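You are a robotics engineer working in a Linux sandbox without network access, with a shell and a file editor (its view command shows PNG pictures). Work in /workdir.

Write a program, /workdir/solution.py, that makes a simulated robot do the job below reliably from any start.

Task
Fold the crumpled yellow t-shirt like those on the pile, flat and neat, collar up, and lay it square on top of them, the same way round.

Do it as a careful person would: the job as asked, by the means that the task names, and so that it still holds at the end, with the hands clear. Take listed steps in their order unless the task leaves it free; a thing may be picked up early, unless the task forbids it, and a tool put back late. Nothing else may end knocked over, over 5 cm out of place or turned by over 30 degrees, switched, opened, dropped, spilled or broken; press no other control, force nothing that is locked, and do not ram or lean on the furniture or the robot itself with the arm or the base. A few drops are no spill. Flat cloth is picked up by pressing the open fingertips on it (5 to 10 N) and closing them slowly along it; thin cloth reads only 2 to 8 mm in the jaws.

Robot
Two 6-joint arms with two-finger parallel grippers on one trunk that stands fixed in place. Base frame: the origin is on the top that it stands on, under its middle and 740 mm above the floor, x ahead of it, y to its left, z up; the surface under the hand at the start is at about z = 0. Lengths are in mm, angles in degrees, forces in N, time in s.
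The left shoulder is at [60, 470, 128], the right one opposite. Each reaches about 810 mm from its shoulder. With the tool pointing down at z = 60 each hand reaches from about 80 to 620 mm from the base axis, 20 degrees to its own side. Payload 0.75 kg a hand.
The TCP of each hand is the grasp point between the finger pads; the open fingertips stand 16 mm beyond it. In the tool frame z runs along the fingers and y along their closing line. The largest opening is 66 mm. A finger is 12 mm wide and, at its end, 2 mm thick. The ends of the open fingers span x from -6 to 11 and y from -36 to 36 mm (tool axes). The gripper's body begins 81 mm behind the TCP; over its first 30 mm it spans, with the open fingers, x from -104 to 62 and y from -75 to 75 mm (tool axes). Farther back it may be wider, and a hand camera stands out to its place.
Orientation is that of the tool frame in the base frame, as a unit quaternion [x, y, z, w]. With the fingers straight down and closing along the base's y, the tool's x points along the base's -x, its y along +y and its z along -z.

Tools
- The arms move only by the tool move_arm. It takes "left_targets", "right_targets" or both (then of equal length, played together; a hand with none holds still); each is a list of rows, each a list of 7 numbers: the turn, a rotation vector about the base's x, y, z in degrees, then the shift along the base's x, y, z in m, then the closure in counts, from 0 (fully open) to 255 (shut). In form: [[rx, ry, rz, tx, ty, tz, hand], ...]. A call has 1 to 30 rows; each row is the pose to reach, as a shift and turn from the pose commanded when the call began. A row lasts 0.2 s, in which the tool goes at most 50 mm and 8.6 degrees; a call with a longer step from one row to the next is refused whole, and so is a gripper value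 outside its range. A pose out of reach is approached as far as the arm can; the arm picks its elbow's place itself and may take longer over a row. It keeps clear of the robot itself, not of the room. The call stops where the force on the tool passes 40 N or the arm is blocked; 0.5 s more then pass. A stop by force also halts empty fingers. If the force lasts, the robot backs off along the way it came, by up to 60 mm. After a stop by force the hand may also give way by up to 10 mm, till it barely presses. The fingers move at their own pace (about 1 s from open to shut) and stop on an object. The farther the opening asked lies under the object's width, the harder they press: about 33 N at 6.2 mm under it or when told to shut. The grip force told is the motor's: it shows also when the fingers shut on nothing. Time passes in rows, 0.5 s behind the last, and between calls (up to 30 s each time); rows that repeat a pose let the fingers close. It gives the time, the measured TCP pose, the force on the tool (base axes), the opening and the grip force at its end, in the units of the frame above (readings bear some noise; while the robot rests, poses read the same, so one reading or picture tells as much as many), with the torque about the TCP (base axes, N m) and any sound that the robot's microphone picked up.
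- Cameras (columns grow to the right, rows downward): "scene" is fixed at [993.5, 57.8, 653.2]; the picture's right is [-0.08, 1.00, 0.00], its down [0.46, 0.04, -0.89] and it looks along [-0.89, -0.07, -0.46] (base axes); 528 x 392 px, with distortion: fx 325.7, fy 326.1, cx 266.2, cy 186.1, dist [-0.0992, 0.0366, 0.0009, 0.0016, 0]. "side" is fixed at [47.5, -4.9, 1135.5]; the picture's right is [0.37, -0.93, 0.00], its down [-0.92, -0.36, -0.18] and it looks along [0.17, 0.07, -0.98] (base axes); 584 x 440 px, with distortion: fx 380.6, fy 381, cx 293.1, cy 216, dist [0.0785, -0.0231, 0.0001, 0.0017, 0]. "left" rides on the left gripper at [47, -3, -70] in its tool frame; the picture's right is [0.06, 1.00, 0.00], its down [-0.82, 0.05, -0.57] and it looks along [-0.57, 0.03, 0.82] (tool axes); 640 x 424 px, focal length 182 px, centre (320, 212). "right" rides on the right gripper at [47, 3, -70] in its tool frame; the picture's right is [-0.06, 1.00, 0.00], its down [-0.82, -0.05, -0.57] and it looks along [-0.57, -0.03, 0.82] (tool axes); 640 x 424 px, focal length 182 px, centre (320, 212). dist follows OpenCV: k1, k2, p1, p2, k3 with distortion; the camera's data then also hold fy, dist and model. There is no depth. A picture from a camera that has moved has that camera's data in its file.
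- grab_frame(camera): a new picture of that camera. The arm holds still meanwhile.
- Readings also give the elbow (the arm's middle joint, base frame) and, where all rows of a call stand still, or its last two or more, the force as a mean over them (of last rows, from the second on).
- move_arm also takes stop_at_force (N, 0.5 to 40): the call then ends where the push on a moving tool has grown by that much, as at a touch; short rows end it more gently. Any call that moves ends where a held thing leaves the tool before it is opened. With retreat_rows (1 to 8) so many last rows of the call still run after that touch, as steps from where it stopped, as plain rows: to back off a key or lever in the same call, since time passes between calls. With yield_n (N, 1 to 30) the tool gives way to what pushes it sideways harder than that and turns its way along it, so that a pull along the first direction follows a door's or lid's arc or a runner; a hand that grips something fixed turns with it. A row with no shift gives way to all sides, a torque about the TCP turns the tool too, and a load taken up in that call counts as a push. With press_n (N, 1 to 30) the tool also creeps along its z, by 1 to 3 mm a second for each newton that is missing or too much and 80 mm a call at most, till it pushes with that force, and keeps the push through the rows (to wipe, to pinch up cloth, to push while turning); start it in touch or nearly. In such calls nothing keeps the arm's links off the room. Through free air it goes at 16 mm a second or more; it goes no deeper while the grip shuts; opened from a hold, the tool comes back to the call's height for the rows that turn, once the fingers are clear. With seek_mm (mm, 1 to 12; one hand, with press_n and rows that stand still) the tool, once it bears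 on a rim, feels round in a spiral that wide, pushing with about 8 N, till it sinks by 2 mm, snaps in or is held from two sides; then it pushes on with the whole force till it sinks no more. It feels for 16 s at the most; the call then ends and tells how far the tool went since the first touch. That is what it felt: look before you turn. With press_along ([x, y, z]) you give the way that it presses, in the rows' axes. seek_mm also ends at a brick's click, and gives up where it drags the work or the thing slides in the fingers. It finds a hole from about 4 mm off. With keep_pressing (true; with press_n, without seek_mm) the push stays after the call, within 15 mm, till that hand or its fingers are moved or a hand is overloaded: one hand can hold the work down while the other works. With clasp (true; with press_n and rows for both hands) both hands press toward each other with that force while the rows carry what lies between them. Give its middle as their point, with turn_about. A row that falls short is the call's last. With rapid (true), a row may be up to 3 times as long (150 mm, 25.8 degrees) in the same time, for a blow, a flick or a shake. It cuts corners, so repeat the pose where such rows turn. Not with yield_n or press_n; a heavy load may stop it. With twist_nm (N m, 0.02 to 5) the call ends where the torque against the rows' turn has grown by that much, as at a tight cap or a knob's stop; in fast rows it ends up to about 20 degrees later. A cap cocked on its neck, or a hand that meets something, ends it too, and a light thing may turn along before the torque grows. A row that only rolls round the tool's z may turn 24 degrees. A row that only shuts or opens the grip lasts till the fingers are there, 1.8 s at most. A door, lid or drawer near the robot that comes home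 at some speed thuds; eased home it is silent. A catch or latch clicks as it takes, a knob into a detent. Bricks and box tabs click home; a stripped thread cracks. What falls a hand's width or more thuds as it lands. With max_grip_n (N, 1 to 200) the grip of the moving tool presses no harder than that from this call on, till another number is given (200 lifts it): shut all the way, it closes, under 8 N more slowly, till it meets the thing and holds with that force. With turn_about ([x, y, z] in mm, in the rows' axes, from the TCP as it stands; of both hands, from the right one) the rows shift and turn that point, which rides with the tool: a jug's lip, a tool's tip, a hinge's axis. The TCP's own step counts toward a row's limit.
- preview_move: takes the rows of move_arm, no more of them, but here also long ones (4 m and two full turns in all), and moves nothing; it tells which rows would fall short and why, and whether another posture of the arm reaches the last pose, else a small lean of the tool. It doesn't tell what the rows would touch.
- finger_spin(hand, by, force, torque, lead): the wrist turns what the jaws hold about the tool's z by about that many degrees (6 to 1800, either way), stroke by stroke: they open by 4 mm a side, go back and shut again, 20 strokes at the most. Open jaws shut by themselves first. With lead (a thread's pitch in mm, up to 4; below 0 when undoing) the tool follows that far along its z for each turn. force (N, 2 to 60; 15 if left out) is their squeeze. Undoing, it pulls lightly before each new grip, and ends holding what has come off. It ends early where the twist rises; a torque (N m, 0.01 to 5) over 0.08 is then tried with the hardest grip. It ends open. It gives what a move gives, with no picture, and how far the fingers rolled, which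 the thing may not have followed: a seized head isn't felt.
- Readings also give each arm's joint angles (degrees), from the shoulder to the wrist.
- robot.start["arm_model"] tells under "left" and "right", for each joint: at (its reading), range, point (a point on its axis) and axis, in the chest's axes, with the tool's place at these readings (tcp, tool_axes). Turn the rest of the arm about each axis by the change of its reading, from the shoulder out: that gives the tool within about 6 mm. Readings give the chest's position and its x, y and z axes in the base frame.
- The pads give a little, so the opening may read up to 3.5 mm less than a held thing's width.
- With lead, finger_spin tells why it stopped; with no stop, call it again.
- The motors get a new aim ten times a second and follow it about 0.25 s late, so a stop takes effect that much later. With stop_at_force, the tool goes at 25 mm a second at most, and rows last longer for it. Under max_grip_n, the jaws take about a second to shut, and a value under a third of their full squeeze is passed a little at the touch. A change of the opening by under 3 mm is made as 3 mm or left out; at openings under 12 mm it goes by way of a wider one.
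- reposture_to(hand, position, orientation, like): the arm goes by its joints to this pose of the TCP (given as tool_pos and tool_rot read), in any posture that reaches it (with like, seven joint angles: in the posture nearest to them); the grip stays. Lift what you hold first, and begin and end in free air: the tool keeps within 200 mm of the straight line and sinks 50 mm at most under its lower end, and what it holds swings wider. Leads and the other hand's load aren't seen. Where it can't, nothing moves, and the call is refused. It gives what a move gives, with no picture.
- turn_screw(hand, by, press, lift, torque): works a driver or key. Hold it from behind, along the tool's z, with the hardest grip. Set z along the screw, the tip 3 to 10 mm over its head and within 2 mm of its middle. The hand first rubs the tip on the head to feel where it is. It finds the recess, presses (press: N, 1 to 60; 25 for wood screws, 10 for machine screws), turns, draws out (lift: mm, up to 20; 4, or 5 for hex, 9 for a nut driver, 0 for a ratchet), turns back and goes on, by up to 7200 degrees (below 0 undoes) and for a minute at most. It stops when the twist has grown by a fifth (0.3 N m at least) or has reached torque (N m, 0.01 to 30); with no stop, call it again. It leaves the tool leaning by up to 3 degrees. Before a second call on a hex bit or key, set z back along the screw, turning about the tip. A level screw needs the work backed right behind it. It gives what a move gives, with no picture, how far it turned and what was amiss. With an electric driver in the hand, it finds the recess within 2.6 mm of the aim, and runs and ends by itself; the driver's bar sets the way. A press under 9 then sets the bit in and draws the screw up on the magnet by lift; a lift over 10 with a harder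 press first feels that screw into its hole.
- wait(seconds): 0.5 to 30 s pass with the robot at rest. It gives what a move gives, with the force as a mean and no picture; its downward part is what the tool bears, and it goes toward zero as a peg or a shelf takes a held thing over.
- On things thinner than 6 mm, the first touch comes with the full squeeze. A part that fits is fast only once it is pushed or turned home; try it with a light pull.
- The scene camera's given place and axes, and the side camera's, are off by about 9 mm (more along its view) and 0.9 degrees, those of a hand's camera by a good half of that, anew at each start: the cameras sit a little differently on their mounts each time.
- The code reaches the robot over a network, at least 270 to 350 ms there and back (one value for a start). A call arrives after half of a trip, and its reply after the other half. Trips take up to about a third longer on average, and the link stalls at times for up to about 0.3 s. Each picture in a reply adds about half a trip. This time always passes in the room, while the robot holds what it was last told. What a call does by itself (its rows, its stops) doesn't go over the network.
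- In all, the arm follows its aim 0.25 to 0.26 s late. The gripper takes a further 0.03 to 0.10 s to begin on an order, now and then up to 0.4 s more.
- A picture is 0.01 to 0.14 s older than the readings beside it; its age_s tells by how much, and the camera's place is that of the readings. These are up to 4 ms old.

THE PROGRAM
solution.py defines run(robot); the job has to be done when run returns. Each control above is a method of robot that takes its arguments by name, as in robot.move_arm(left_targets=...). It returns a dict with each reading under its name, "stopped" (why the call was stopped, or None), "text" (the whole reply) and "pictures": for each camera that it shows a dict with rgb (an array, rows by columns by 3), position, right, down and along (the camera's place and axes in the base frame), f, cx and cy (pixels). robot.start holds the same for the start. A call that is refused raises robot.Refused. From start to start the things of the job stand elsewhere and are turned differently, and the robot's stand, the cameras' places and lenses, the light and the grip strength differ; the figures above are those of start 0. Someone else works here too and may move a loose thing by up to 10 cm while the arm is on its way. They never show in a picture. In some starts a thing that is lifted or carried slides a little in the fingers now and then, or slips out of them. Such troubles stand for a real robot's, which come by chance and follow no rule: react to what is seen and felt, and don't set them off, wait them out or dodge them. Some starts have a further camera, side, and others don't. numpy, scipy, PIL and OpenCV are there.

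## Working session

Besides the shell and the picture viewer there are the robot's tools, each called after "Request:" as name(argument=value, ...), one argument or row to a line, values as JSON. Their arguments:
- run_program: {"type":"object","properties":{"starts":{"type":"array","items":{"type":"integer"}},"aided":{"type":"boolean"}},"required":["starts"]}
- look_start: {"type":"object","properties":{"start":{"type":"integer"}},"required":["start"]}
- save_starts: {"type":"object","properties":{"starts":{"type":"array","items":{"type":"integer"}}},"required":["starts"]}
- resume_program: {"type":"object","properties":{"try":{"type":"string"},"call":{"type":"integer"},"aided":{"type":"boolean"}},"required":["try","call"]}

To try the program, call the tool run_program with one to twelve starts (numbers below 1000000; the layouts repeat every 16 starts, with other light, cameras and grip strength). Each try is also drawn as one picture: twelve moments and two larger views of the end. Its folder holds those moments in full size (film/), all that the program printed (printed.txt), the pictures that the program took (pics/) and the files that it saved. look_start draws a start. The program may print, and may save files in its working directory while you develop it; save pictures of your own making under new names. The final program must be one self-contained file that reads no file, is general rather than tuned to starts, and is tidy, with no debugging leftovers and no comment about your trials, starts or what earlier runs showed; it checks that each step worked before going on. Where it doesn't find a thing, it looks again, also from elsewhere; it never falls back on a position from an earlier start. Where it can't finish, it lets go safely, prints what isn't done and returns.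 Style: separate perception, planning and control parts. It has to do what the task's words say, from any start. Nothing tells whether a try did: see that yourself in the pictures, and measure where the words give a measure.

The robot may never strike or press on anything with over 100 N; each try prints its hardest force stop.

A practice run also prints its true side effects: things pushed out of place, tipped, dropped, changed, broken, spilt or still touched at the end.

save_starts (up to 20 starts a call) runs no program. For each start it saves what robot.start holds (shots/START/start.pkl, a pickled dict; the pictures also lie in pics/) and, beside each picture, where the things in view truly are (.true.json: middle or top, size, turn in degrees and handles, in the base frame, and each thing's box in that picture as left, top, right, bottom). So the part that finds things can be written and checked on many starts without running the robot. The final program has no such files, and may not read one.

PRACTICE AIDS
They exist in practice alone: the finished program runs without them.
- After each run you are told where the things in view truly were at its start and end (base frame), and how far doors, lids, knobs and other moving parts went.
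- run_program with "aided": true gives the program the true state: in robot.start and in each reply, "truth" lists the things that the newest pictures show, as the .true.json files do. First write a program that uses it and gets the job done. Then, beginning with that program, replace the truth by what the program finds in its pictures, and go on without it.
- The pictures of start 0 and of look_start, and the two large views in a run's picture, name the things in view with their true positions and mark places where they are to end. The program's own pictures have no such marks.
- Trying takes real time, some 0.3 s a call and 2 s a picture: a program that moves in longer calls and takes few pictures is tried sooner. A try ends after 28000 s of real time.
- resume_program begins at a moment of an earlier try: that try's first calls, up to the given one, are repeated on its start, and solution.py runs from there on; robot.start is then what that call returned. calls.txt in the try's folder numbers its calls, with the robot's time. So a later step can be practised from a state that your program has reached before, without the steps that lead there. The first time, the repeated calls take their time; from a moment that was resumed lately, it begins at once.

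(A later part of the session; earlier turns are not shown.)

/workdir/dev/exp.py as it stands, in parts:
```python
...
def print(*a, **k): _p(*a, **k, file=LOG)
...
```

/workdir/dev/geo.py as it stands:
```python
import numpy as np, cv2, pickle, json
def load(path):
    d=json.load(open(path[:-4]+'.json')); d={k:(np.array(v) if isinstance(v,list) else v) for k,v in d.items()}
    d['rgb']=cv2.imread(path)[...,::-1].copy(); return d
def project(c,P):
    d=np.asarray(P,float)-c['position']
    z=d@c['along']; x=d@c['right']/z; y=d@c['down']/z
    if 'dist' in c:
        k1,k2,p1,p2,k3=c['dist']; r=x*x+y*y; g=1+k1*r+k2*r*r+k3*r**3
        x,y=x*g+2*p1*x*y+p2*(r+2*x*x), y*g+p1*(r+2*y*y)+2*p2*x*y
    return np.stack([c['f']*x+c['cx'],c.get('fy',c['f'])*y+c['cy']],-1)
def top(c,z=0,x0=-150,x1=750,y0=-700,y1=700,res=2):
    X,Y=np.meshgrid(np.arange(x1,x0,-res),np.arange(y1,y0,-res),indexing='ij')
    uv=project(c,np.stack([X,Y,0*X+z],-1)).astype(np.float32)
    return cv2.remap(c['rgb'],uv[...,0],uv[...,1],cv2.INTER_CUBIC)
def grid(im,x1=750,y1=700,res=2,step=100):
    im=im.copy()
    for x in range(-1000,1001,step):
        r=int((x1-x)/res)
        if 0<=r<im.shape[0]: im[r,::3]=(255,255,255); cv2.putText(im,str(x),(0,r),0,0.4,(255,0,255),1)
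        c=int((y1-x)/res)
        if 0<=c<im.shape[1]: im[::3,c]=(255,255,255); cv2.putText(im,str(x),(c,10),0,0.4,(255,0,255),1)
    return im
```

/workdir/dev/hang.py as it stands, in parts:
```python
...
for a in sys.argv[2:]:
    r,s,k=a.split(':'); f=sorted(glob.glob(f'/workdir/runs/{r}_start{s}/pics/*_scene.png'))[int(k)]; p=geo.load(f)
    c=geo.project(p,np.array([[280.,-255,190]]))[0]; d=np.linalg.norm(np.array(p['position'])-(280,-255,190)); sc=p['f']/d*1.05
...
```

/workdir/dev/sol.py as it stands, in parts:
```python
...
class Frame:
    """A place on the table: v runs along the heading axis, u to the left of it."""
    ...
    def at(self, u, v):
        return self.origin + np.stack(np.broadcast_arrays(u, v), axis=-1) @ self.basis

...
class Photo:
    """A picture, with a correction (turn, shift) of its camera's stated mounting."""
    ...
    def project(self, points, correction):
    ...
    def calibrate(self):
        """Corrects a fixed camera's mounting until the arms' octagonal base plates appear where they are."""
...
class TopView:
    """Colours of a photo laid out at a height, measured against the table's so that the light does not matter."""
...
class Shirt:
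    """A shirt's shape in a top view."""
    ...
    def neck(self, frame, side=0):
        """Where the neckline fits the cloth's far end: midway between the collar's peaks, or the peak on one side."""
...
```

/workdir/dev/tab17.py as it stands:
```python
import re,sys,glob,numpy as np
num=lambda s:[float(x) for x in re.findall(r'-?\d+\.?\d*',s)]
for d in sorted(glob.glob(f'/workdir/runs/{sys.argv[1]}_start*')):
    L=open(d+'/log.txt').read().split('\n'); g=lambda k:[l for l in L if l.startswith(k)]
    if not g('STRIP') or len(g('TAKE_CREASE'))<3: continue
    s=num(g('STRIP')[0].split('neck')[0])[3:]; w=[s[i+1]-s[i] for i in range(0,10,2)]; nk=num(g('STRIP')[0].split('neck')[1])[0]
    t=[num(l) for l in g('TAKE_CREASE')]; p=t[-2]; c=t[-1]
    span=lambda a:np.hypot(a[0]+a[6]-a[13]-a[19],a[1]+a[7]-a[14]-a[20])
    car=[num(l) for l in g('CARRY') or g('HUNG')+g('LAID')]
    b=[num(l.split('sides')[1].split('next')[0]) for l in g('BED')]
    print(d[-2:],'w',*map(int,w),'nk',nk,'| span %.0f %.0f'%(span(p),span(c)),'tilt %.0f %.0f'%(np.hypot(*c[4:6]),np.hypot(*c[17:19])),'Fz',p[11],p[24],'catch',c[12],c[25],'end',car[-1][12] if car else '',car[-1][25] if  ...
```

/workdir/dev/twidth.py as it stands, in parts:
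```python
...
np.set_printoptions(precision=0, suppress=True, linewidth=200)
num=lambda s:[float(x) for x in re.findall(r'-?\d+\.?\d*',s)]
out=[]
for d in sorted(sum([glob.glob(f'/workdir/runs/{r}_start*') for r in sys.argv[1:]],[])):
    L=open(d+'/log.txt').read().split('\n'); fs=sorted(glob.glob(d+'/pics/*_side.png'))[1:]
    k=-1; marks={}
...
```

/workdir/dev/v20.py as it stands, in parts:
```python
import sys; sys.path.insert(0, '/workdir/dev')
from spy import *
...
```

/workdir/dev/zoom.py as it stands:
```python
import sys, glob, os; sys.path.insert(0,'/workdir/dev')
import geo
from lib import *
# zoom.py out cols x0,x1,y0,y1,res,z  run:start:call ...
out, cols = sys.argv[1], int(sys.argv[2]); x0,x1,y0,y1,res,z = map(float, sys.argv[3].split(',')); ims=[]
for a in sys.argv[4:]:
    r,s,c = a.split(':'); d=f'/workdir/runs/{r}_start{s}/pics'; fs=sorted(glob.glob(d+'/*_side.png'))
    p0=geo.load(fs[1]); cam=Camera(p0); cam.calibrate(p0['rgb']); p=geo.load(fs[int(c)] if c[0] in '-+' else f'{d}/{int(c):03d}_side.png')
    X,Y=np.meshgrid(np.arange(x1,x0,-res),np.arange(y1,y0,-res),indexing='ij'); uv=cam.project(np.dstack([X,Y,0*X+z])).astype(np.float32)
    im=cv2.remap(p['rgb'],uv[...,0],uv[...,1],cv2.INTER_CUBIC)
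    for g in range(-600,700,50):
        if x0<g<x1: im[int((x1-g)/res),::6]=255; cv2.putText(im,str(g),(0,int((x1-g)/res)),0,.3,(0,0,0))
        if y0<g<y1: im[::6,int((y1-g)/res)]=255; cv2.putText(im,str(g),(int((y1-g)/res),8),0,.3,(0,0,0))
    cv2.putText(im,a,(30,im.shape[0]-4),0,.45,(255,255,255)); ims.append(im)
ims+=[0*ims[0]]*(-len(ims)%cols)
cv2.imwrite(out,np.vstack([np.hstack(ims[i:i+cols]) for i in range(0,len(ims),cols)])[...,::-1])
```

```bash
cd /workdir; python3 dev/tab17.py 020; for d in runs/020_start*; do echo $d $(grep -E "^EDGE" $d/log.txt | awk '{$1="";print}' | tr '\n' ' ') $(grep "^BED" $d/log.txt | sed -E 's/BED \[ *([0-9.-]+) +([0-9.-]+) *\] ([0-9.-]+) aside ([0-9.-]+) beyond ([0-9.-]+).*/(\3: \4 \5)/'); done; grep -h "^RESULT" runs/020_start*/log.txt; for s in 18 23; do grep -v "  #" runs/020_start$s/log.txt | cut -c1-200; done; rm -f view/*.png; python3 dev/zoom.py view/a.png 4 -20,290,-375,-125,0.9,85 $(for s in 16 19 20 21 22 24 25 26 27 29; do echo 020:$s:-1; done)
```

```text
16 w 156 156 155 157 161 nk 2.0 | span 56 65 tilt 44 32 Fz 14.0 11.0 catch 6.7 6.8 end 6.5 6.5 | laid [182] [' 0 [178. 218.] 0.91 ne']
19 w 149 149 151 153 152 nk -14.0 | span 54 65 tilt 44 32 Fz 16.0 13.0 catch 4.8 6.7 end 3.3 6.3 | laid [172, 190, 198] [' 2 [193. 220.] 0.87 ne']
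20 w 165 163 158 160 156 nk -8.0 | span 53 62 tilt 44 32 Fz 14.0 12.0 catch 7.0 6.2 end 6.6 6.4 | laid [178] [' -4 [184. 222.] 0.9 ne']
21 w 167 168 164 167 175 nk 16.0 | span 59 67 tilt 44 32 Fz 17.0 13.0 catch 5.2 3.8 end 5.0 3.5 | laid [196] [' 5 [194. 225.] 0.91 ne']
22 w 159 157 159 154 157 nk -12.0 | span 52 63 tilt 44 32 Fz 14.0 14.0 catch 6.8 6.4 end 6.6 6.2 | laid [190] [' -5 [193. 226.] 0.9 ne']
24 w 160 156 152 154 157 nk -10.0 | span 56 66 tilt 44 32 Fz 12.0 14.0 catch 6.3 5.7 end 6.2 5.7 | laid [186] [' 2 [187. 216.] 0.92 ne']
25 w 156 158 156 156 163 nk -10.0 | span 55 66 tilt 44 32 Fz 14.0 9.0 catch 7.3 7.8 end 6.7 6.7 | laid [189, 194] [' 1 [192. 221.] 0.86 ne']
26 w 155 156 155 155 164 nk -2.0 | span 54 64 tilt 40 36 Fz 14.0 13.0 catch 7.0 7.2 end 6.5 7.0 | laid [193] [' -1 [190. 217.] 0.88 n']
27 w 148 153 158 154 165 nk 8.0 | span 59 65 tilt 44 32 Fz 15.0 10.0 catch 5.3 6.2 end 4.5 4.5 | laid [180, 192] [' -1 [192. 229.] 0.9 ne']
29 w 159 160 157 159 168 nk 2.0 | span 56 64 tilt 41 36 Fz 14.0 12.0 catch 6.7 7.2 end 6.2 7.0 | laid [204] [' 2 [197. 221.] 0.9 nec']
runs/020_start16 16.5 11.4 25.3 26.2 (2.9: -2.7 -11.0)
runs/020_start18
runs/020_start19 2.5 11.4 24.9 27.3 (2.6: -10.3 6.5) (4.8: 9.1 -4.8) (2.8: 3.4 1.1)
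runs/020_start20 16.7 19.1 26.2 25.9 (2.4: -0.9 3.2)
runs/020_start21 20.1 20.6 25.1 25.9 (2.7: 1.8 -7.0)
runs/020_start22 -1.0 5.7 28.4 27.7 (2.6: -6.6 4.8)
runs/020_start23
runs/020_start24 8.8 10.2 23.3 28.6 (2.5: -8.1 1.4)
runs/020_start25 21.7 8.9 25.0 24.8 (2.4: -8.7 -13.4) (4.3: 5.6 -3.2)
runs/020_start26 22.2 15.3 25.7 27.2 (2.9: -1.9 -5.7)
runs/020_start27 28.7 22.1 28.3 28.1 (3.0: -13.2 7.0) (5.8: 1.1 -0.2)
runs/020_start29 17.6 15.8 22.3 28.3 (2.8: 5.4 4.0)
RESULT [-3. -5.] 0 [178. 218.] 0.91 neck [ -6. 110.] rise 23 []
RESULT [1. 4.] 2 [193. 220.] 0.87 neck [-24. 109.] rise 25 ['the collar is not in the middle']
RESULT [-10.  -9.] -4 [184. 222.] 0.9 neck [ -4. 111.] rise 24 []
RESULT [-6. -8.] 5 [194. 225.] 0.91 neck [  4. 116.] rise 27 []
RESULT [-5.  2.] -5 [193. 226.] 0.9 neck [-10. 113.] rise 21 []
RESULT [-4. -3.] 2 [187. 216.] 0.92 neck [ -6. 108.] rise 27 []
RESULT [ 1. -3.] 1 [192. 221.] 0.86 neck [-12. 109.] rise 29 []
RESULT [  3. -11.] -1 [190. 217.] 0.88 neck [-12. 110.] rise 28 []
RESULT [ -2. -10.] -1 [192. 229.] 0.9 neck [ 10. 115.] rise 18 []
RESULT [-5. -6.] 2 [197. 221.] 0.9 neck [ -6. 113.] rise 21 []
LOOK carry_out area 310
PILE red [ 133. -254.] 1.2 [180. 215.] 59
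LOOK spread area 310
PINCH left [156. 196.] (8, 30, 3, 0.7, 1.0, 10, {'left': 0, 'right': 0}) dev 5 lean [0. 0.] held 2.8 at [151. 201.  10.]
LOOK take_both_ends area 270
PINCH right [404.  92.] (12, 34, 3, 0.7, 0.6, 10, {'left': 0, 'right': 0}) dev 0 lean [ 8. 23.] held 3.8 at [402.  88.   2.]
LOOK open_out area 988
PINCH left [216. 178.] (0, 34, 5, 0.7, 0.2, 6, {'left': 0, 'right': 0}) dev -30 lean [0. 0.] held 3.2 at [210. 182.   8.]
PINCH right [276. -95.] (0, 34, 5, 0.7, 0.2, 6, {'left': 0, 'right': 0}) dev 20 lean [0. 0.] held 2.4 at [270. -97.   4.]
LOOK spread area 1367
FLAT [94. 49.] 11 W [-143.  142.] [-160.  150.] neck [  2. 429.] u [-216.   -5.] [188. 429.]
FOLD -1 81 spots [-88.   2.] [-88. 408.] ends [-88.  20.] [-88. 401.]
PINCH right [133. -34.] (20, 44, 5, 2.6, 2.0, 0, {'left': 0, 'right': 0}) dev 5 lean [0. 0.] held 2.2 at [135. -37.   4.]
PINCH left [492.  34.] (20, 44, 5, 2.6, 2.0, 0, {'left': 0, 'right': 0}) dev -10 lean [12.  0.] held 4.0 at [488.  33.   7.]
LOOK tuck area 1023
FOLD 1 81 spots [36. -4.] [ 71. 408.] ends [38. 25.] [ 69. 409.]
PINCH right [103.  88.] (20, 44, 5, 2.6, 2.0, 0, {'left': 0, 'right': 0}) dev 5 lean [0. 0.] held 2.8 at [106.  90.   9.]
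PINCH left [463. 189.] (20, 44, 5, 2.6, 2.0, 0, {'left': 0, 'right': 0}) dev -5 lean [0. 0.] held 4.4 at [458. 189.   7.]
LOOK tuck area 596
SETBACK in strip_faults : the collar does not show at the shirt's far end
SETBACK in fold_and_stack : the collar does not show at the shirt's far end
END ['the shirt is not folded and stacked', "the collar does not show at the shirt's far end"]
LOOK carry_out area 312
PILE red [ 135. -254.] 0.9 [179. 215.] 58
LOOK spread area 312
PINCH left [ 85. 267.] (8, 30, 3, 0.7, 1.0, 10, {'left': 0, 'right': 0}) dev 0 lean [0. 0.] held 3.0 at [ 83. 274.  12.]
LOOK take_both_ends area 494
PINCH right [412. 106.] (12, 34, 3, 0.7, 0.6, 10, {'left': 0, 'right': 0}) dev -20 lean [ 4. 28.] held 2.2 at [410. 107.   5.]
LOOK open_out area 1049
PINCH left [214. 193.] (0, 34, 5, 0.7, 0.2, 6, {'left': 0, 'right': 0}) dev -25 lean [0. 0.] held 3.7 at [210. 195.  11.]
PINCH right [261. -80.] (0, 34, 5, 0.7, 0.2, 6, {'left': 0, 'right': 0}) dev 20 lean [0. 0.] held 3.3 at [257. -82.   3.]
LOOK spread area 1415
FLAT [93. 37.] 11 W [-153.  144.] [-163.  148.] neck [ -2. 437.] u [-236.   -2.] [188. 439.]
FOLD -1 80 spots [-89.  -0.] [-91. 416.] ends [-89.  20.] [-91. 401.]
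PINCH right [130. -46.] (20, 44, 5, 2.6, 2.0, 0, {'left': 0, 'right': 0}) dev 5 lean [0. 0.] held 4.4 at [130. -53.   3.]
PINCH left [500.  26.] (20, 44, 5, 2.6, 2.0, 0, {'left': 0, 'right': 0}) dev -5 lean [20.  2.] held 4.1 at [499.  25.   8.]
LOOK tuck area 1054
FOLD 1 80 spots [58.  0.] [ 62. 425.] ends [58. 22.] [ 62. 407.]
PINCH right [101.  99.] (20, 44, 5, 2.6, 2.0, 0, {'left': 0, 'right': 0}) dev 5 lean [0. 0.] held 4.4 at [102.  95.   5.]
PINCH left [478. 178.] (20, 44, 5, 2.6, 2.0, 0, {'left': 0, 'right': 0}) dev -5 lean [0. 0.] held 3.3 at [473. 179.   6.]
LOOK tuck area 348
SETBACK in fold_and_stack : the shirt is not where it was laid
END ['the shirt is not folded and stacked', 'the shirt is not where it was laid']
```

View /workdir/view/a.png

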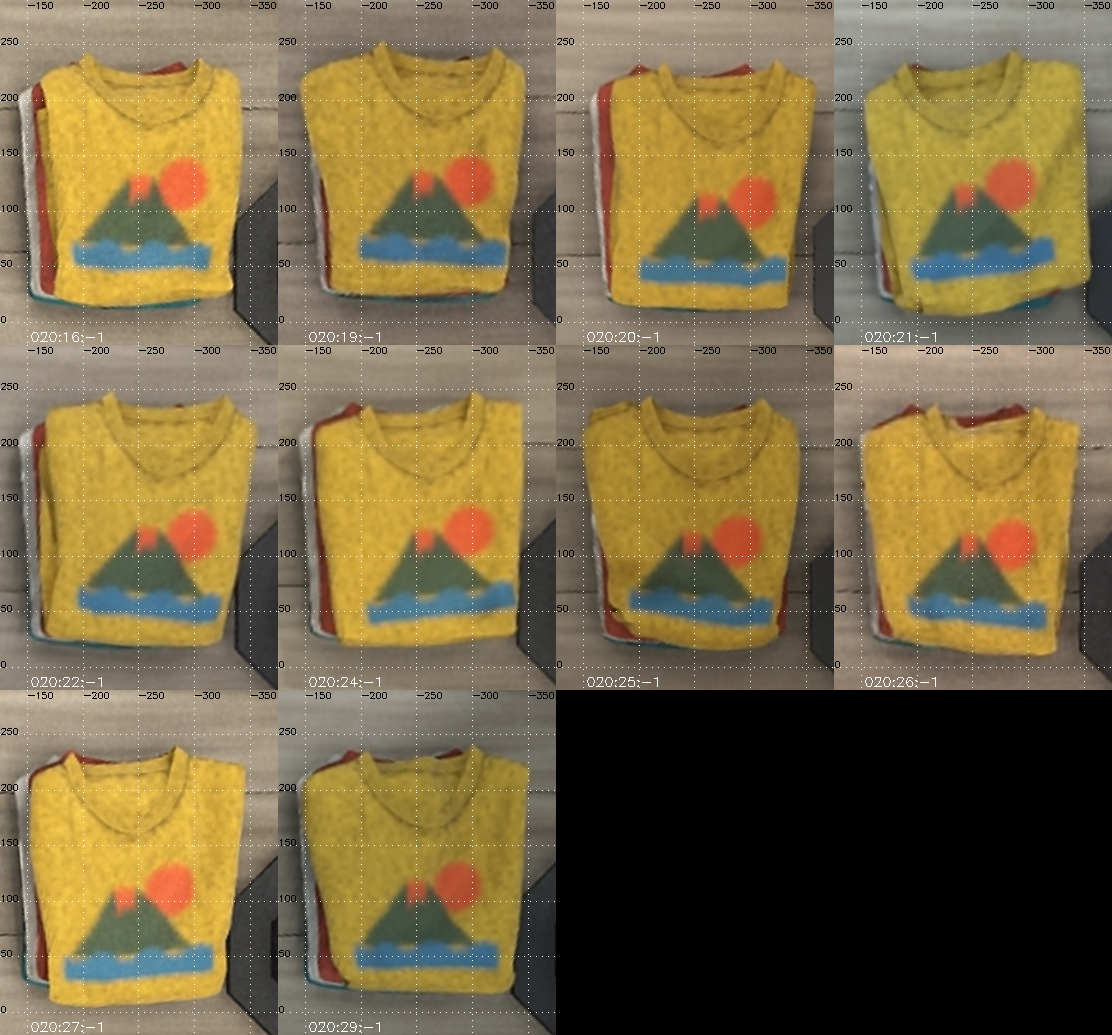

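```bash
cd /workdir; rm -f view/*.png; python3 dev/zoom.py view/a.png 3 50,590,-200,300,1.5,6 020:18:-3 020:18:-2 020:18:-1 020:23:-3 020:23:-2 020:23:-1; ls runs/020_start23; python3 - <<'EOF'
import cv2,glob,numpy as np
a=[cv2.imread(sorted(glob.glob(f'/workdir/runs/020_start{s}/v*.png'))[-1]) for s in (18,23)]
cv2.imwrite('/workdir/view/b.png',np.vstack(a))
EOF
```

```text
calls.txt
film
film.png
log.txt
pics
printed.txt
solution.py
v002_carry_out.png
v007_spread.png
v012_take_both_ends.png
v017_open_out.png
v025_spread.png
v032_tuck.png
v039_tuck.png
```

View /workdir/view/a.png

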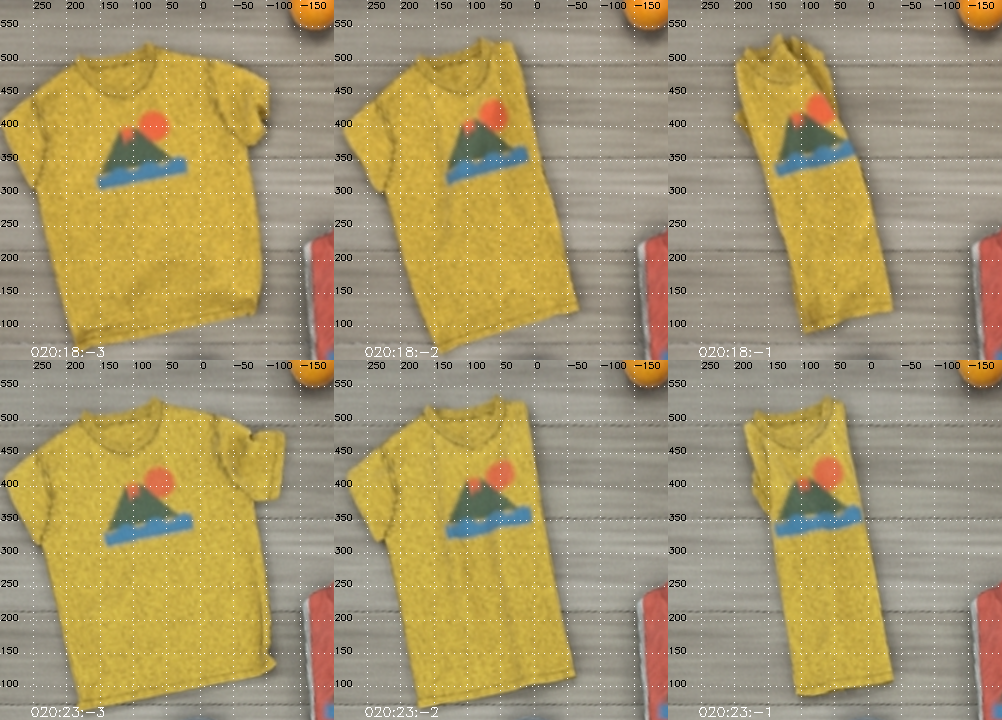

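View /workdir/view/b.png

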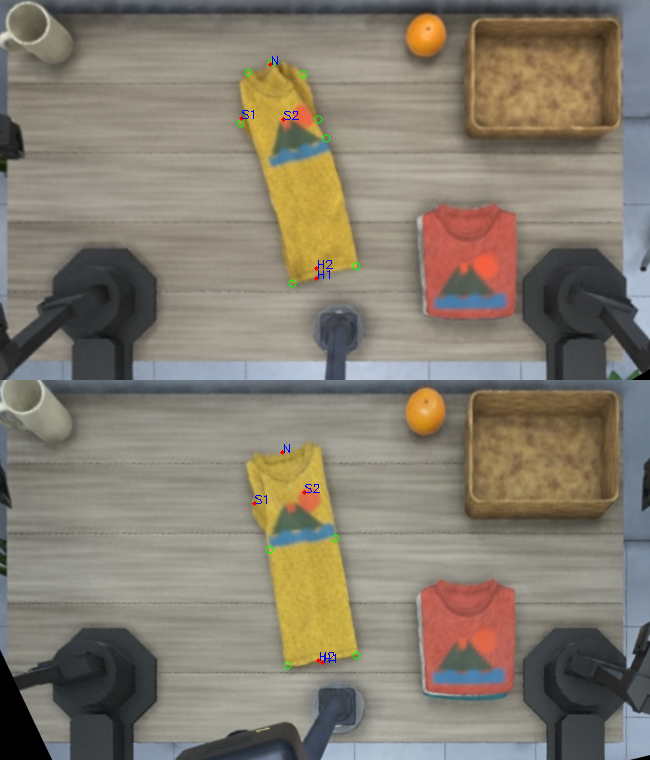

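```bash
cd /workdir; cat > dev/tfold.py <<'EOF'
import sys, glob, re; sys.path.insert(0,'/workdir/dev')
import geo, sol, numpy as np, cv2
from sol import *
np.set_printoptions(precision=0, suppress=True, linewidth=200)
num=lambda s:[float(x) for x in re.findall(r'-?\d+\.?\d*',s)]
rows=[]
for a in sys.argv[2:]:
    r,s=a.split(':'); d=f'/workdir/runs/{r}_start{s}'
    L=open(d+'/log.txt').read().split('\n'); fs=sorted(glob.glob(d+'/pics/*_side.png'))[1:]
    k=-1; marks={}
    for l in L:
        if ' pic ' in l: k+=1
        for key in ('FLAT','FOLD -1','FOLD 1'):
            if l.startswith(key) and key not in marks: marks[key]=(k,l)
    if 'FOLD 1' not in marks: continue
    p0=Photo(geo.load(fs[0])); p0.calibrate()
    f=num(marks['FLAT'][1]); fr=Frame(f[:2],f[2]); ims=[]
    for k,key in ((marks['FLAT'][0],'FOLD -1'),(marks['FOLD 1'][0],'FOLD 1'),(marks['FOLD 1'][0]+1,None)):
        p=Photo(geo.load(fs[k])); p.correction=p0.correction; sh=Shirt(TopView(p,7),'yellow')
        U,V=np.meshgrid(np.arange(240 if key else 130,-240 if key=='FOLD -1' else -130,-1.6),np.arange(460,-30,-1.6))
        uv=p.project(np.dstack([fr.at(U,V),0*U+6]),p.correction).astype(np.float32); im=cv2.remap(p.data['rgb'],uv[...,0],uv[...,1],cv2.INTER_CUBIC)
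        P=lambda u,v:(int((U[0,0]-u)/1.6),int((460-v)/1.6))
        for u in (-80,0,80): im[::5,P(u,0)[0]]=255
        if key:
            b=num(marks[key][1])
            for i,c in ((2,(255,0,255)),(4,(255,0,255)),(6,(0,255,255)),(8,(0,255,255))): cv2.circle(im,P(*b[i:i+2]),3,c,1)
        for side in (-1,1):
            try: cv2.circle(im,P(*sh.neck(fr,side)),2,(255,0,0),-1)
            except Setback: pass
        ims.append(im)
    im=np.hstack(ims); cv2.putText(im,a,(3,12),0,.45,(255,255,255)); rows.append(im)
cols=2; rows+=[0*rows[0]]*(-len(rows)%cols)
cv2.imwrite(sys.argv[1],np.vstack([np.hstack(rows[i:i+cols]) for i in range(0,len(rows),cols)])[...,::-1])
EOF
rm -f view/*.png; python3 dev/tfold.py view/a.png 020:18 020:23 020:19 020:21 020:22 020:24; python3 dev/tfold.py view/b.png 020:16 020:20 020:25 020:26 020:27 020:29; grep -h "^FOLD 1" runs/020_start*/log.txt
```

```text
FOLD 1 80 spots [53. -3.] [ 63. 419.] ends [53. 18.] [ 62. 404.]
FOLD 1 81 spots [36. -4.] [ 71. 408.] ends [38. 25.] [ 69. 409.]
FOLD 1 80 spots [62.  2.] [ 71. 423.] ends [62. 19.] [ 71. 405.]
FOLD 1 81 spots [59. -4.] [ 69. 412.] ends [59. 19.] [ 70. 403.]
FOLD 1 80 spots [62. -3.] [ 66. 420.] ends [62. 19.] [ 66. 404.]
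FOLD 1 81 spots [60.  4.] [ 71. 421.] ends [60. 25.] [ 73. 410.]
FOLD 1 80 spots [58.  0.] [ 62. 425.] ends [58. 22.] [ 62. 407.]
FOLD 1 80 spots [58. -1.] [ 62. 416.] ends [58. 18.] [ 69. 403.]
FOLD 1 81 spots [59.  3.] [ 71. 419.] ends [60. 25.] [ 70. 410.]
FOLD 1 81 spots [57. -1.] [ 77. 416.] ends [58. 19.] [ 76. 404.]
FOLD 1 81 spots [61. -2.] [ 59. 421.] ends [60. 17.] [ 59. 402.]
FOLD 1 81 spots [66. -2.] [ 72. 418.] ends [66. 19.] [ 72. 403.]
```

View /workdir/view/a.png

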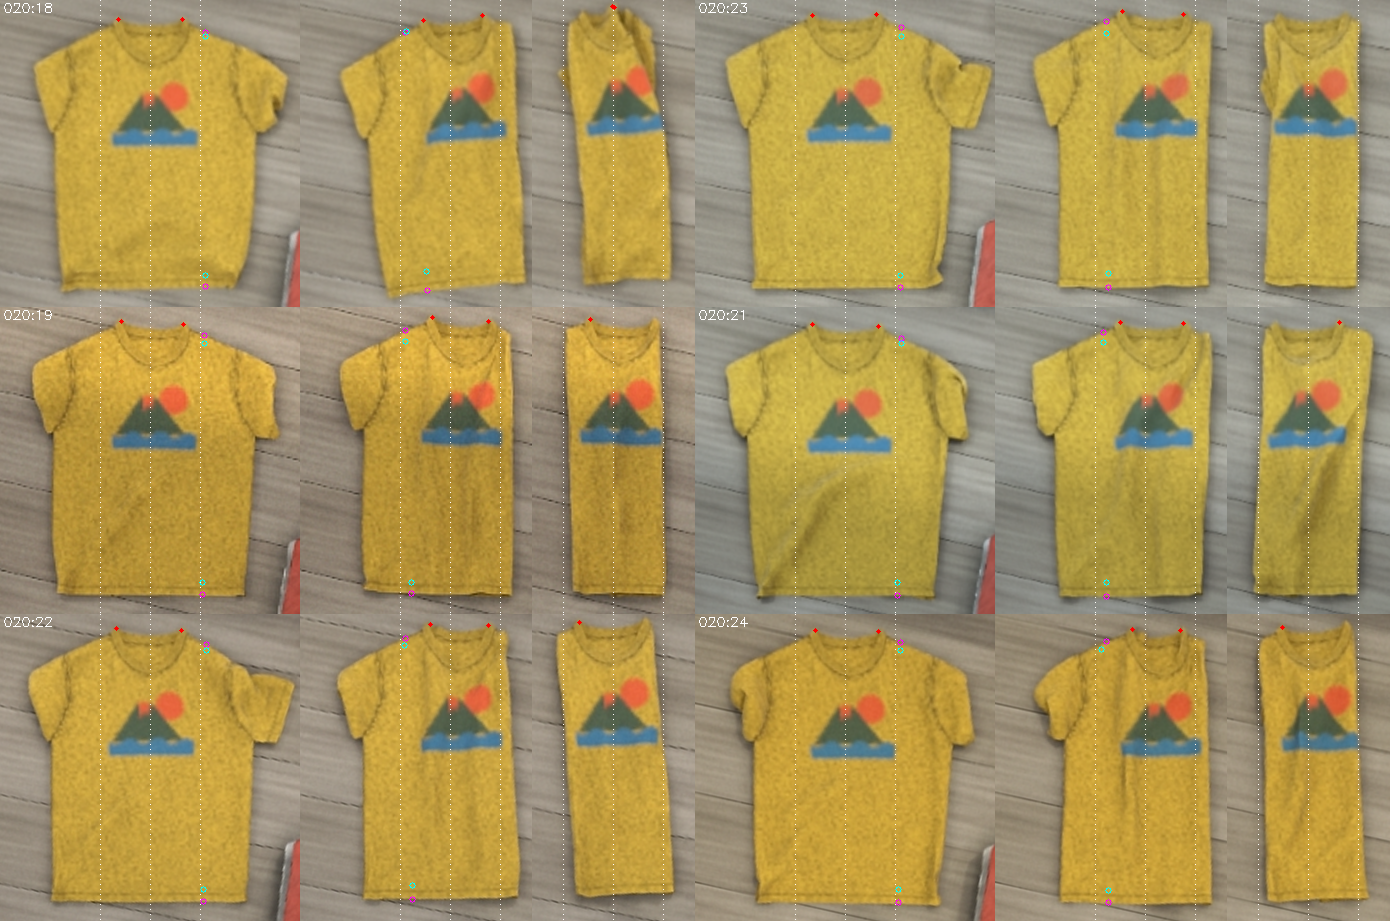

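View /workdir/view/b.png

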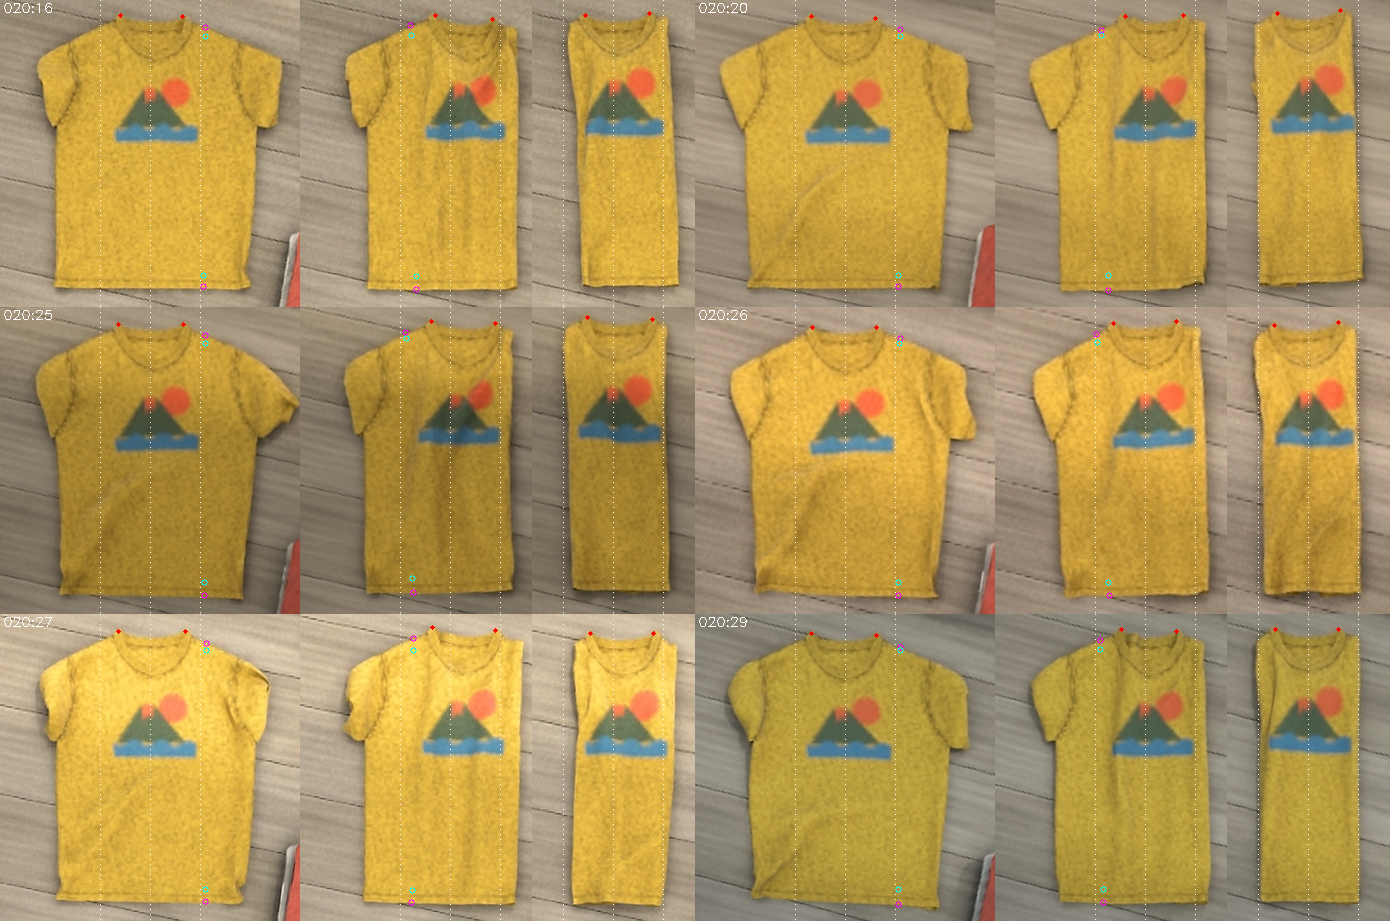

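```bash
cd /workdir; cat > dev/tflat.py <<'EOF'
import re,sys,glob,numpy as np
num=lambda s:[float(x) for x in re.findall(r'-?\d+\.?\d*',s)]
for r in sys.argv[1:]:
  for d in sorted(glob.glob(f'/workdir/runs/{r}_start*')):
    L=open(d+'/log.txt').read().split('\n'); g=lambda k:[l for l in L if l.startswith(k)]
    if not g('FLAT'): print(d[-11:], 'no flat'); continue
    f=num(g('FLAT')[0]); i=L.index(g('FLAT')[0]); held=[num(l.split('held')[1])[0] for l in L[i:] if l.startswith('PINCH')][:4]
    hem=[num(l.split('held')[1])[0] for l in L[:i] if l.startswith('PINCH')][-2:]
    w=''
    if g('STRIP'):
        s=num(g('STRIP')[0].split('neck')[0])[3:]; w=[int(s[i+1]-s[i]) for i in range(0,10,2)], num(g('STRIP')[0].split('neck')[1])
    print(d[-11:],'W20 %d W100 %d neck'%(f[4]-f[3],f[6]-f[5]),f[7:9],'u',f[9],f[11],'hem',hem,'held',held,w)
EOF
python3 dev/tflat.py 016 017 019 020
```

```text
016_start16 W20 299 W100 305 neck [0.0, 431.0] u -218.0 187.0 hem [3.1, 2.2] held [4.0, 4.5, 3.6, 4.0] ([155, 162, 162, 156, 162], [2.0, 434.0])
016_start18 W20 309 W100 310 neck [0.0, 432.0] u -206.0 184.0 hem [3.0, 3.2] held [3.0, 3.0, 2.8, 4.0] ([181, 187, 189, 191, 196], [12.0, 435.0])
016_start19 W20 308 W100 316 neck [0.0, 439.0] u -206.0 191.0 hem [3.0, 2.2] held [3.3, 3.0, 3.0, 4.8] ([176, 173, 169, 166, 163], [0.0, 437.0])
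016_start20 W20 299 W100 311 neck [2.0, 436.0] u -217.0 193.0 hem [2.9, 4.4] held [4.4, 3.1, 3.2, 3.4] ([174, 172, 167, 162, 166], [-10.0, 433.0])
016_start21 W20 294 W100 305 neck [2.0, 433.0] u -203.0 183.0 hem [3.0, 2.0] held [4.0, 3.8, 3.5, 3.2] ([182, 180, 171, 167, 173], [8.0, 431.0])
016_start22 W20 310 W100 317 neck [0.0, 437.0] u -236.0 188.0 hem [2.4, 2.0] held [3.0, 2.8, 3.0, 3.6] ([174, 169, 160, 150, 151], [-8.0, 436.0])
016_start23 W20 287 W100 306 neck [2.0, 433.0] u -204.0 190.0 hem [3.3, 2.6] held [4.1, 3.3, 2.2, 3.3] ([173, 181, 180, 180, 182], [4.0, 433.0])
016_start24 W20 296 W100 306 neck [0.0, 430.0] u -202.0 182.0 hem [3.4, 3.6] held [3.5, 3.9, 4.6, 4.1] ([157, 162, 159, 153, 157], [-4.0, 434.0])
016_start25 W20 295 W100 309 neck [0.0, 433.0] u -212.0 187.0 hem [3.9, 2.0] held [3.9, 3.1, 3.4, 3.4] ([178, 168, 164, 163, 169], [-8.0, 434.0])
016_start26 W20 302 W100 312 neck [-2.0, 430.0] u -210.0 191.0 hem [2.5, 2.9] held [3.2, 4.4, 4.2, 4.6] ([168, 169, 166, 165, 173], [4.0, 433.0])
016_start27 W20 300 W100 316 neck [0.0, 433.0] u -215.0 191.0 hem [2.8, 2.8] held [3.9, 3.4, 3.9, 3.9] ([174, 177, 182, 185, 194], [10.0, 434.0])
016_start29 W20 300 W100 308 neck [0.0, 430.0] u -235.0 188.0 hem [2.9, 3.8] held [3.4, 3.4, 3.1, 3.6] ([177, 177, 175, 165, 178], [4.0, 436.0])
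017_start16 W20 311 W100 315 neck [0.0, 435.0] u -232.0 187.0 hem [2.9, 2.2] held [3.1, 4.9, 3.1, 3.2] ([168, 168, 169, 166, 172], [8.0, 434.0])
017_start18 W20 295 W100 306 neck [0.0, 430.0] u -209.0 187.0 hem [3.2, 2.2] held [3.2, 3.8, 3.4, 4.2] ([169, 173, 172, 177, 182], [0.0, 434.0])
017_start19 W20 299 W100 313 neck [0.0, 437.0] u -234.0 195.0 hem [3.0, 4.1] held [3.0, 3.3, 5.2, 3.7] ([160, 161, 160, 155, 157], [0.0, 435.0])
017_start20 W20 290 W100 302 neck [0.0, 434.0] u -194.0 195.0 hem [3.0, 2.0] held [4.3, 3.5, 2.9, 3.7] ([180, 174, 154, 152, 153], [0.0, 431.0])
017_start21 W20 287 W100 302 neck [0.0, 430.0] u -198.0 178.0 hem [3.8, 2.0] held [3.5, 4.0, 3.5, 3.2] ([173, 183, 183, 186, 188], [14.0, 432.0])
017_start22 W20 306 W100 307 neck [0.0, 433.0] u -237.0 188.0 hem [2.6, 2.8] held [3.0, 4.4, 3.2, 4.4] ([160, 156, 150, 138, 147], [-14.0, 435.0])
017_start23 W20 310 W100 312 neck [0.0, 429.0] u -208.0 185.0 hem [2.6, 3.3] held [4.8, 3.0, 3.3, 3.7] ([160, 163, 157, 152, 155], [-4.0, 434.0])
017_start24 W20 311 W100 314 neck [0.0, 433.0] u -199.0 190.0 hem [2.7, 2.1] held [3.1, 4.5, 3.6, 3.2] ([162, 161, 159, 157, 160], [-2.0, 436.0])
017_start25 W20 284 W100 302 neck [0.0, 429.0] u -203.0 176.0 hem [3.1, 2.0] held [3.9, 3.9, 2.2, 3.6] ([169, 168, 159, 157, 161], [-10.0, 432.0])
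017_start26 W20 301 W100 308 neck [0.0, 433.0] u -197.0 185.0 hem [4.2, 3.4] held [3.4, 3.0, 3.4, 3.8] ([179, 179, 178, 177, 184], [-2.0, 436.0])
017_start27 W20 307 W100 313 neck [0.0, 434.0] u -217.0 186.0 hem [3.1, 3.9] held [3.6, 3.9, 3.1, 3.6] ([179, 176, 176, 176, 187], [10.0, 432.0])
017_start29 W20 309 W100 308 neck [0.0, 435.0] u -208.0 184.0 hem [3.6, 3.8] held [3.1, 4.1, 3.8, 3.6] ([181, 177, 170, 165, 171], [6.0, 433.0])
019_start16 W20 306 W100 306 neck [0.0, 431.0] u -202.0 190.0 hem [2.7, 2.5] held [4.3, 3.2, 3.1, 3.4] ([157, 159, 163, 155, 166], [8.0, 433.0])
019_start18 W20 295 W100 302 neck [-2.0, 429.0] u -199.0 185.0 hem [2.8, 2.0] held [3.2, 2.8, 3.6, 4.2] ([162, 170, 172, 168, 176], [-2.0, 433.0])
019_start19 W20 295 W100 309 neck [0.0, 435.0] u -214.0 181.0 hem [3.3, 2.6] held [4.1, 3.0, 3.0, 4.4] ([159, 161, 162, 158, 166], [6.0, 438.0])
019_start20 no flat
019_start21 W20 277 W100 301 neck [2.0, 432.0] u -198.0 204.0 hem [4.5, 2.5] held [4.0, 4.0, 2.5, 3.8] ([169, 166, 160, 159, 167], [10.0, 433.0])
019_start22 W20 305 W100 311 neck [0.0, 436.0] u -209.0 187.0 hem [2.8, 2.2] held [3.2, 4.0, 3.2, 4.2] ([163, 159, 157, 152, 148], [-2.0, 434.0])
019_start23 W20 299 W100 314 neck [0.0, 435.0] u -237.0 193.0 hem [3.3, 3.0] held [3.7, 3.7, 4.8, 4.8] ([158, 152, 143, 149, 153], [0.0, 431.0])
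019_start24 W20 311 W100 315 neck [0.0, 434.0] u -237.0 187.0 hem [3.4, 4.8] held [3.2, 4.1, 2.9, 3.4] ([166, 169, 169, 167, 171], [2.0, 434.0])
019_start25 W20 304 W100 314 neck [0.0, 430.0] u -198.0 192.0 hem [4.2, 2.2] held [4.2, 4.2, 3.1, 3.9] ([163, 156, 149, 148, 150], [-2.0, 433.0])
019_start26 W20 302 W100 317 neck [0.0, 434.0] u -197.0 198.0 hem [2.9, 2.9] held [3.2, 3.6, 4.0, 3.6] ([167, 162, 161, 167, 175], [-4.0, 435.0])
019_start27 W20 299 W100 310 neck [0.0, 434.0] u -213.0 194.0 hem [3.6, 2.2] held [3.1, 3.1, 3.1, 4.2] ([169, 170, 170, 166, 172], [8.0, 430.0])
019_start29 no flat
020_start16 W20 307 W100 314 neck [0.0, 436.0] u -209.0 182.0 hem [2.2, 2.2] held [4.3, 4.1, 4.1, 4.7] ([156, 156, 155, 157, 161], [2.0, 433.0])
020_start18 W20 285 W100 310 neck [2.0, 429.0] u -216.0 188.0 hem [3.2, 2.4] held [2.2, 4.0, 2.8, 4.4] 
020_start19 W20 300 W100 316 neck [0.0, 436.0] u -204.0 192.0 hem [3.0, 2.6] held [5.2, 3.0, 3.0, 4.4] ([149, 149, 151, 153, 152], [-14.0, 438.0])
020_start20 W20 303 W100 313 neck [0.0, 434.0] u -205.0 198.0 hem [2.5, 2.5] held [4.3, 3.4, 4.1, 3.5] ([165, 163, 158, 160, 156], [-8.0, 432.0])
020_start21 W20 284 W100 302 neck [0.0, 432.0] u -196.0 191.0 hem [3.5, 2.5] held [3.0, 3.0, 2.2, 3.2] ([167, 168, 164, 167, 175], [16.0, 432.0])
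020_start22 W20 310 W100 315 neck [0.0, 437.0] u -232.0 193.0 hem [2.6, 4.2] held [3.2, 4.2, 3.6, 4.2] ([159, 157, 159, 154, 157], [-12.0, 436.0])
020_start23 W20 297 W100 311 neck [-2.0, 437.0] u -236.0 188.0 hem [3.7, 3.3] held [4.4, 4.1, 4.4, 3.3] 
020_start24 W20 289 W100 306 neck [-2.0, 434.0] u -205.0 185.0 hem [2.7, 2.2] held [3.1, 4.1, 3.8, 4.3] ([160, 156, 152, 154, 157], [-10.0, 437.0])
020_start25 W20 290 W100 299 neck [0.0, 434.0] u -235.0 184.0 hem [3.1, 2.0] held [3.9, 4.5, 3.4, 4.5] ([156, 158, 156, 156, 163], [-10.0, 436.0])
020_start26 W20 287 W100 299 neck [0.0, 429.0] u -209.0 184.0 hem [2.9, 2.1] held [3.2, 3.2, 3.4, 4.9] ([155, 156, 155, 155, 164], [-2.0, 432.0])
020_start27 W20 288 W100 308 neck [0.0, 434.0] u -189.0 178.0 hem [3.1, 3.9] held [4.2, 3.4, 5.0, 4.2] ([148, 153, 158, 154, 165], [8.0, 432.0])
020_start29 W20 297 W100 305 neck [2.0, 429.0] u -198.0 187.0 hem [2.6, 1.9] held [3.1, 4.3, 3.8, 3.6] ([159, 160, 157, 159, 168], [2.0, 434.0])
```

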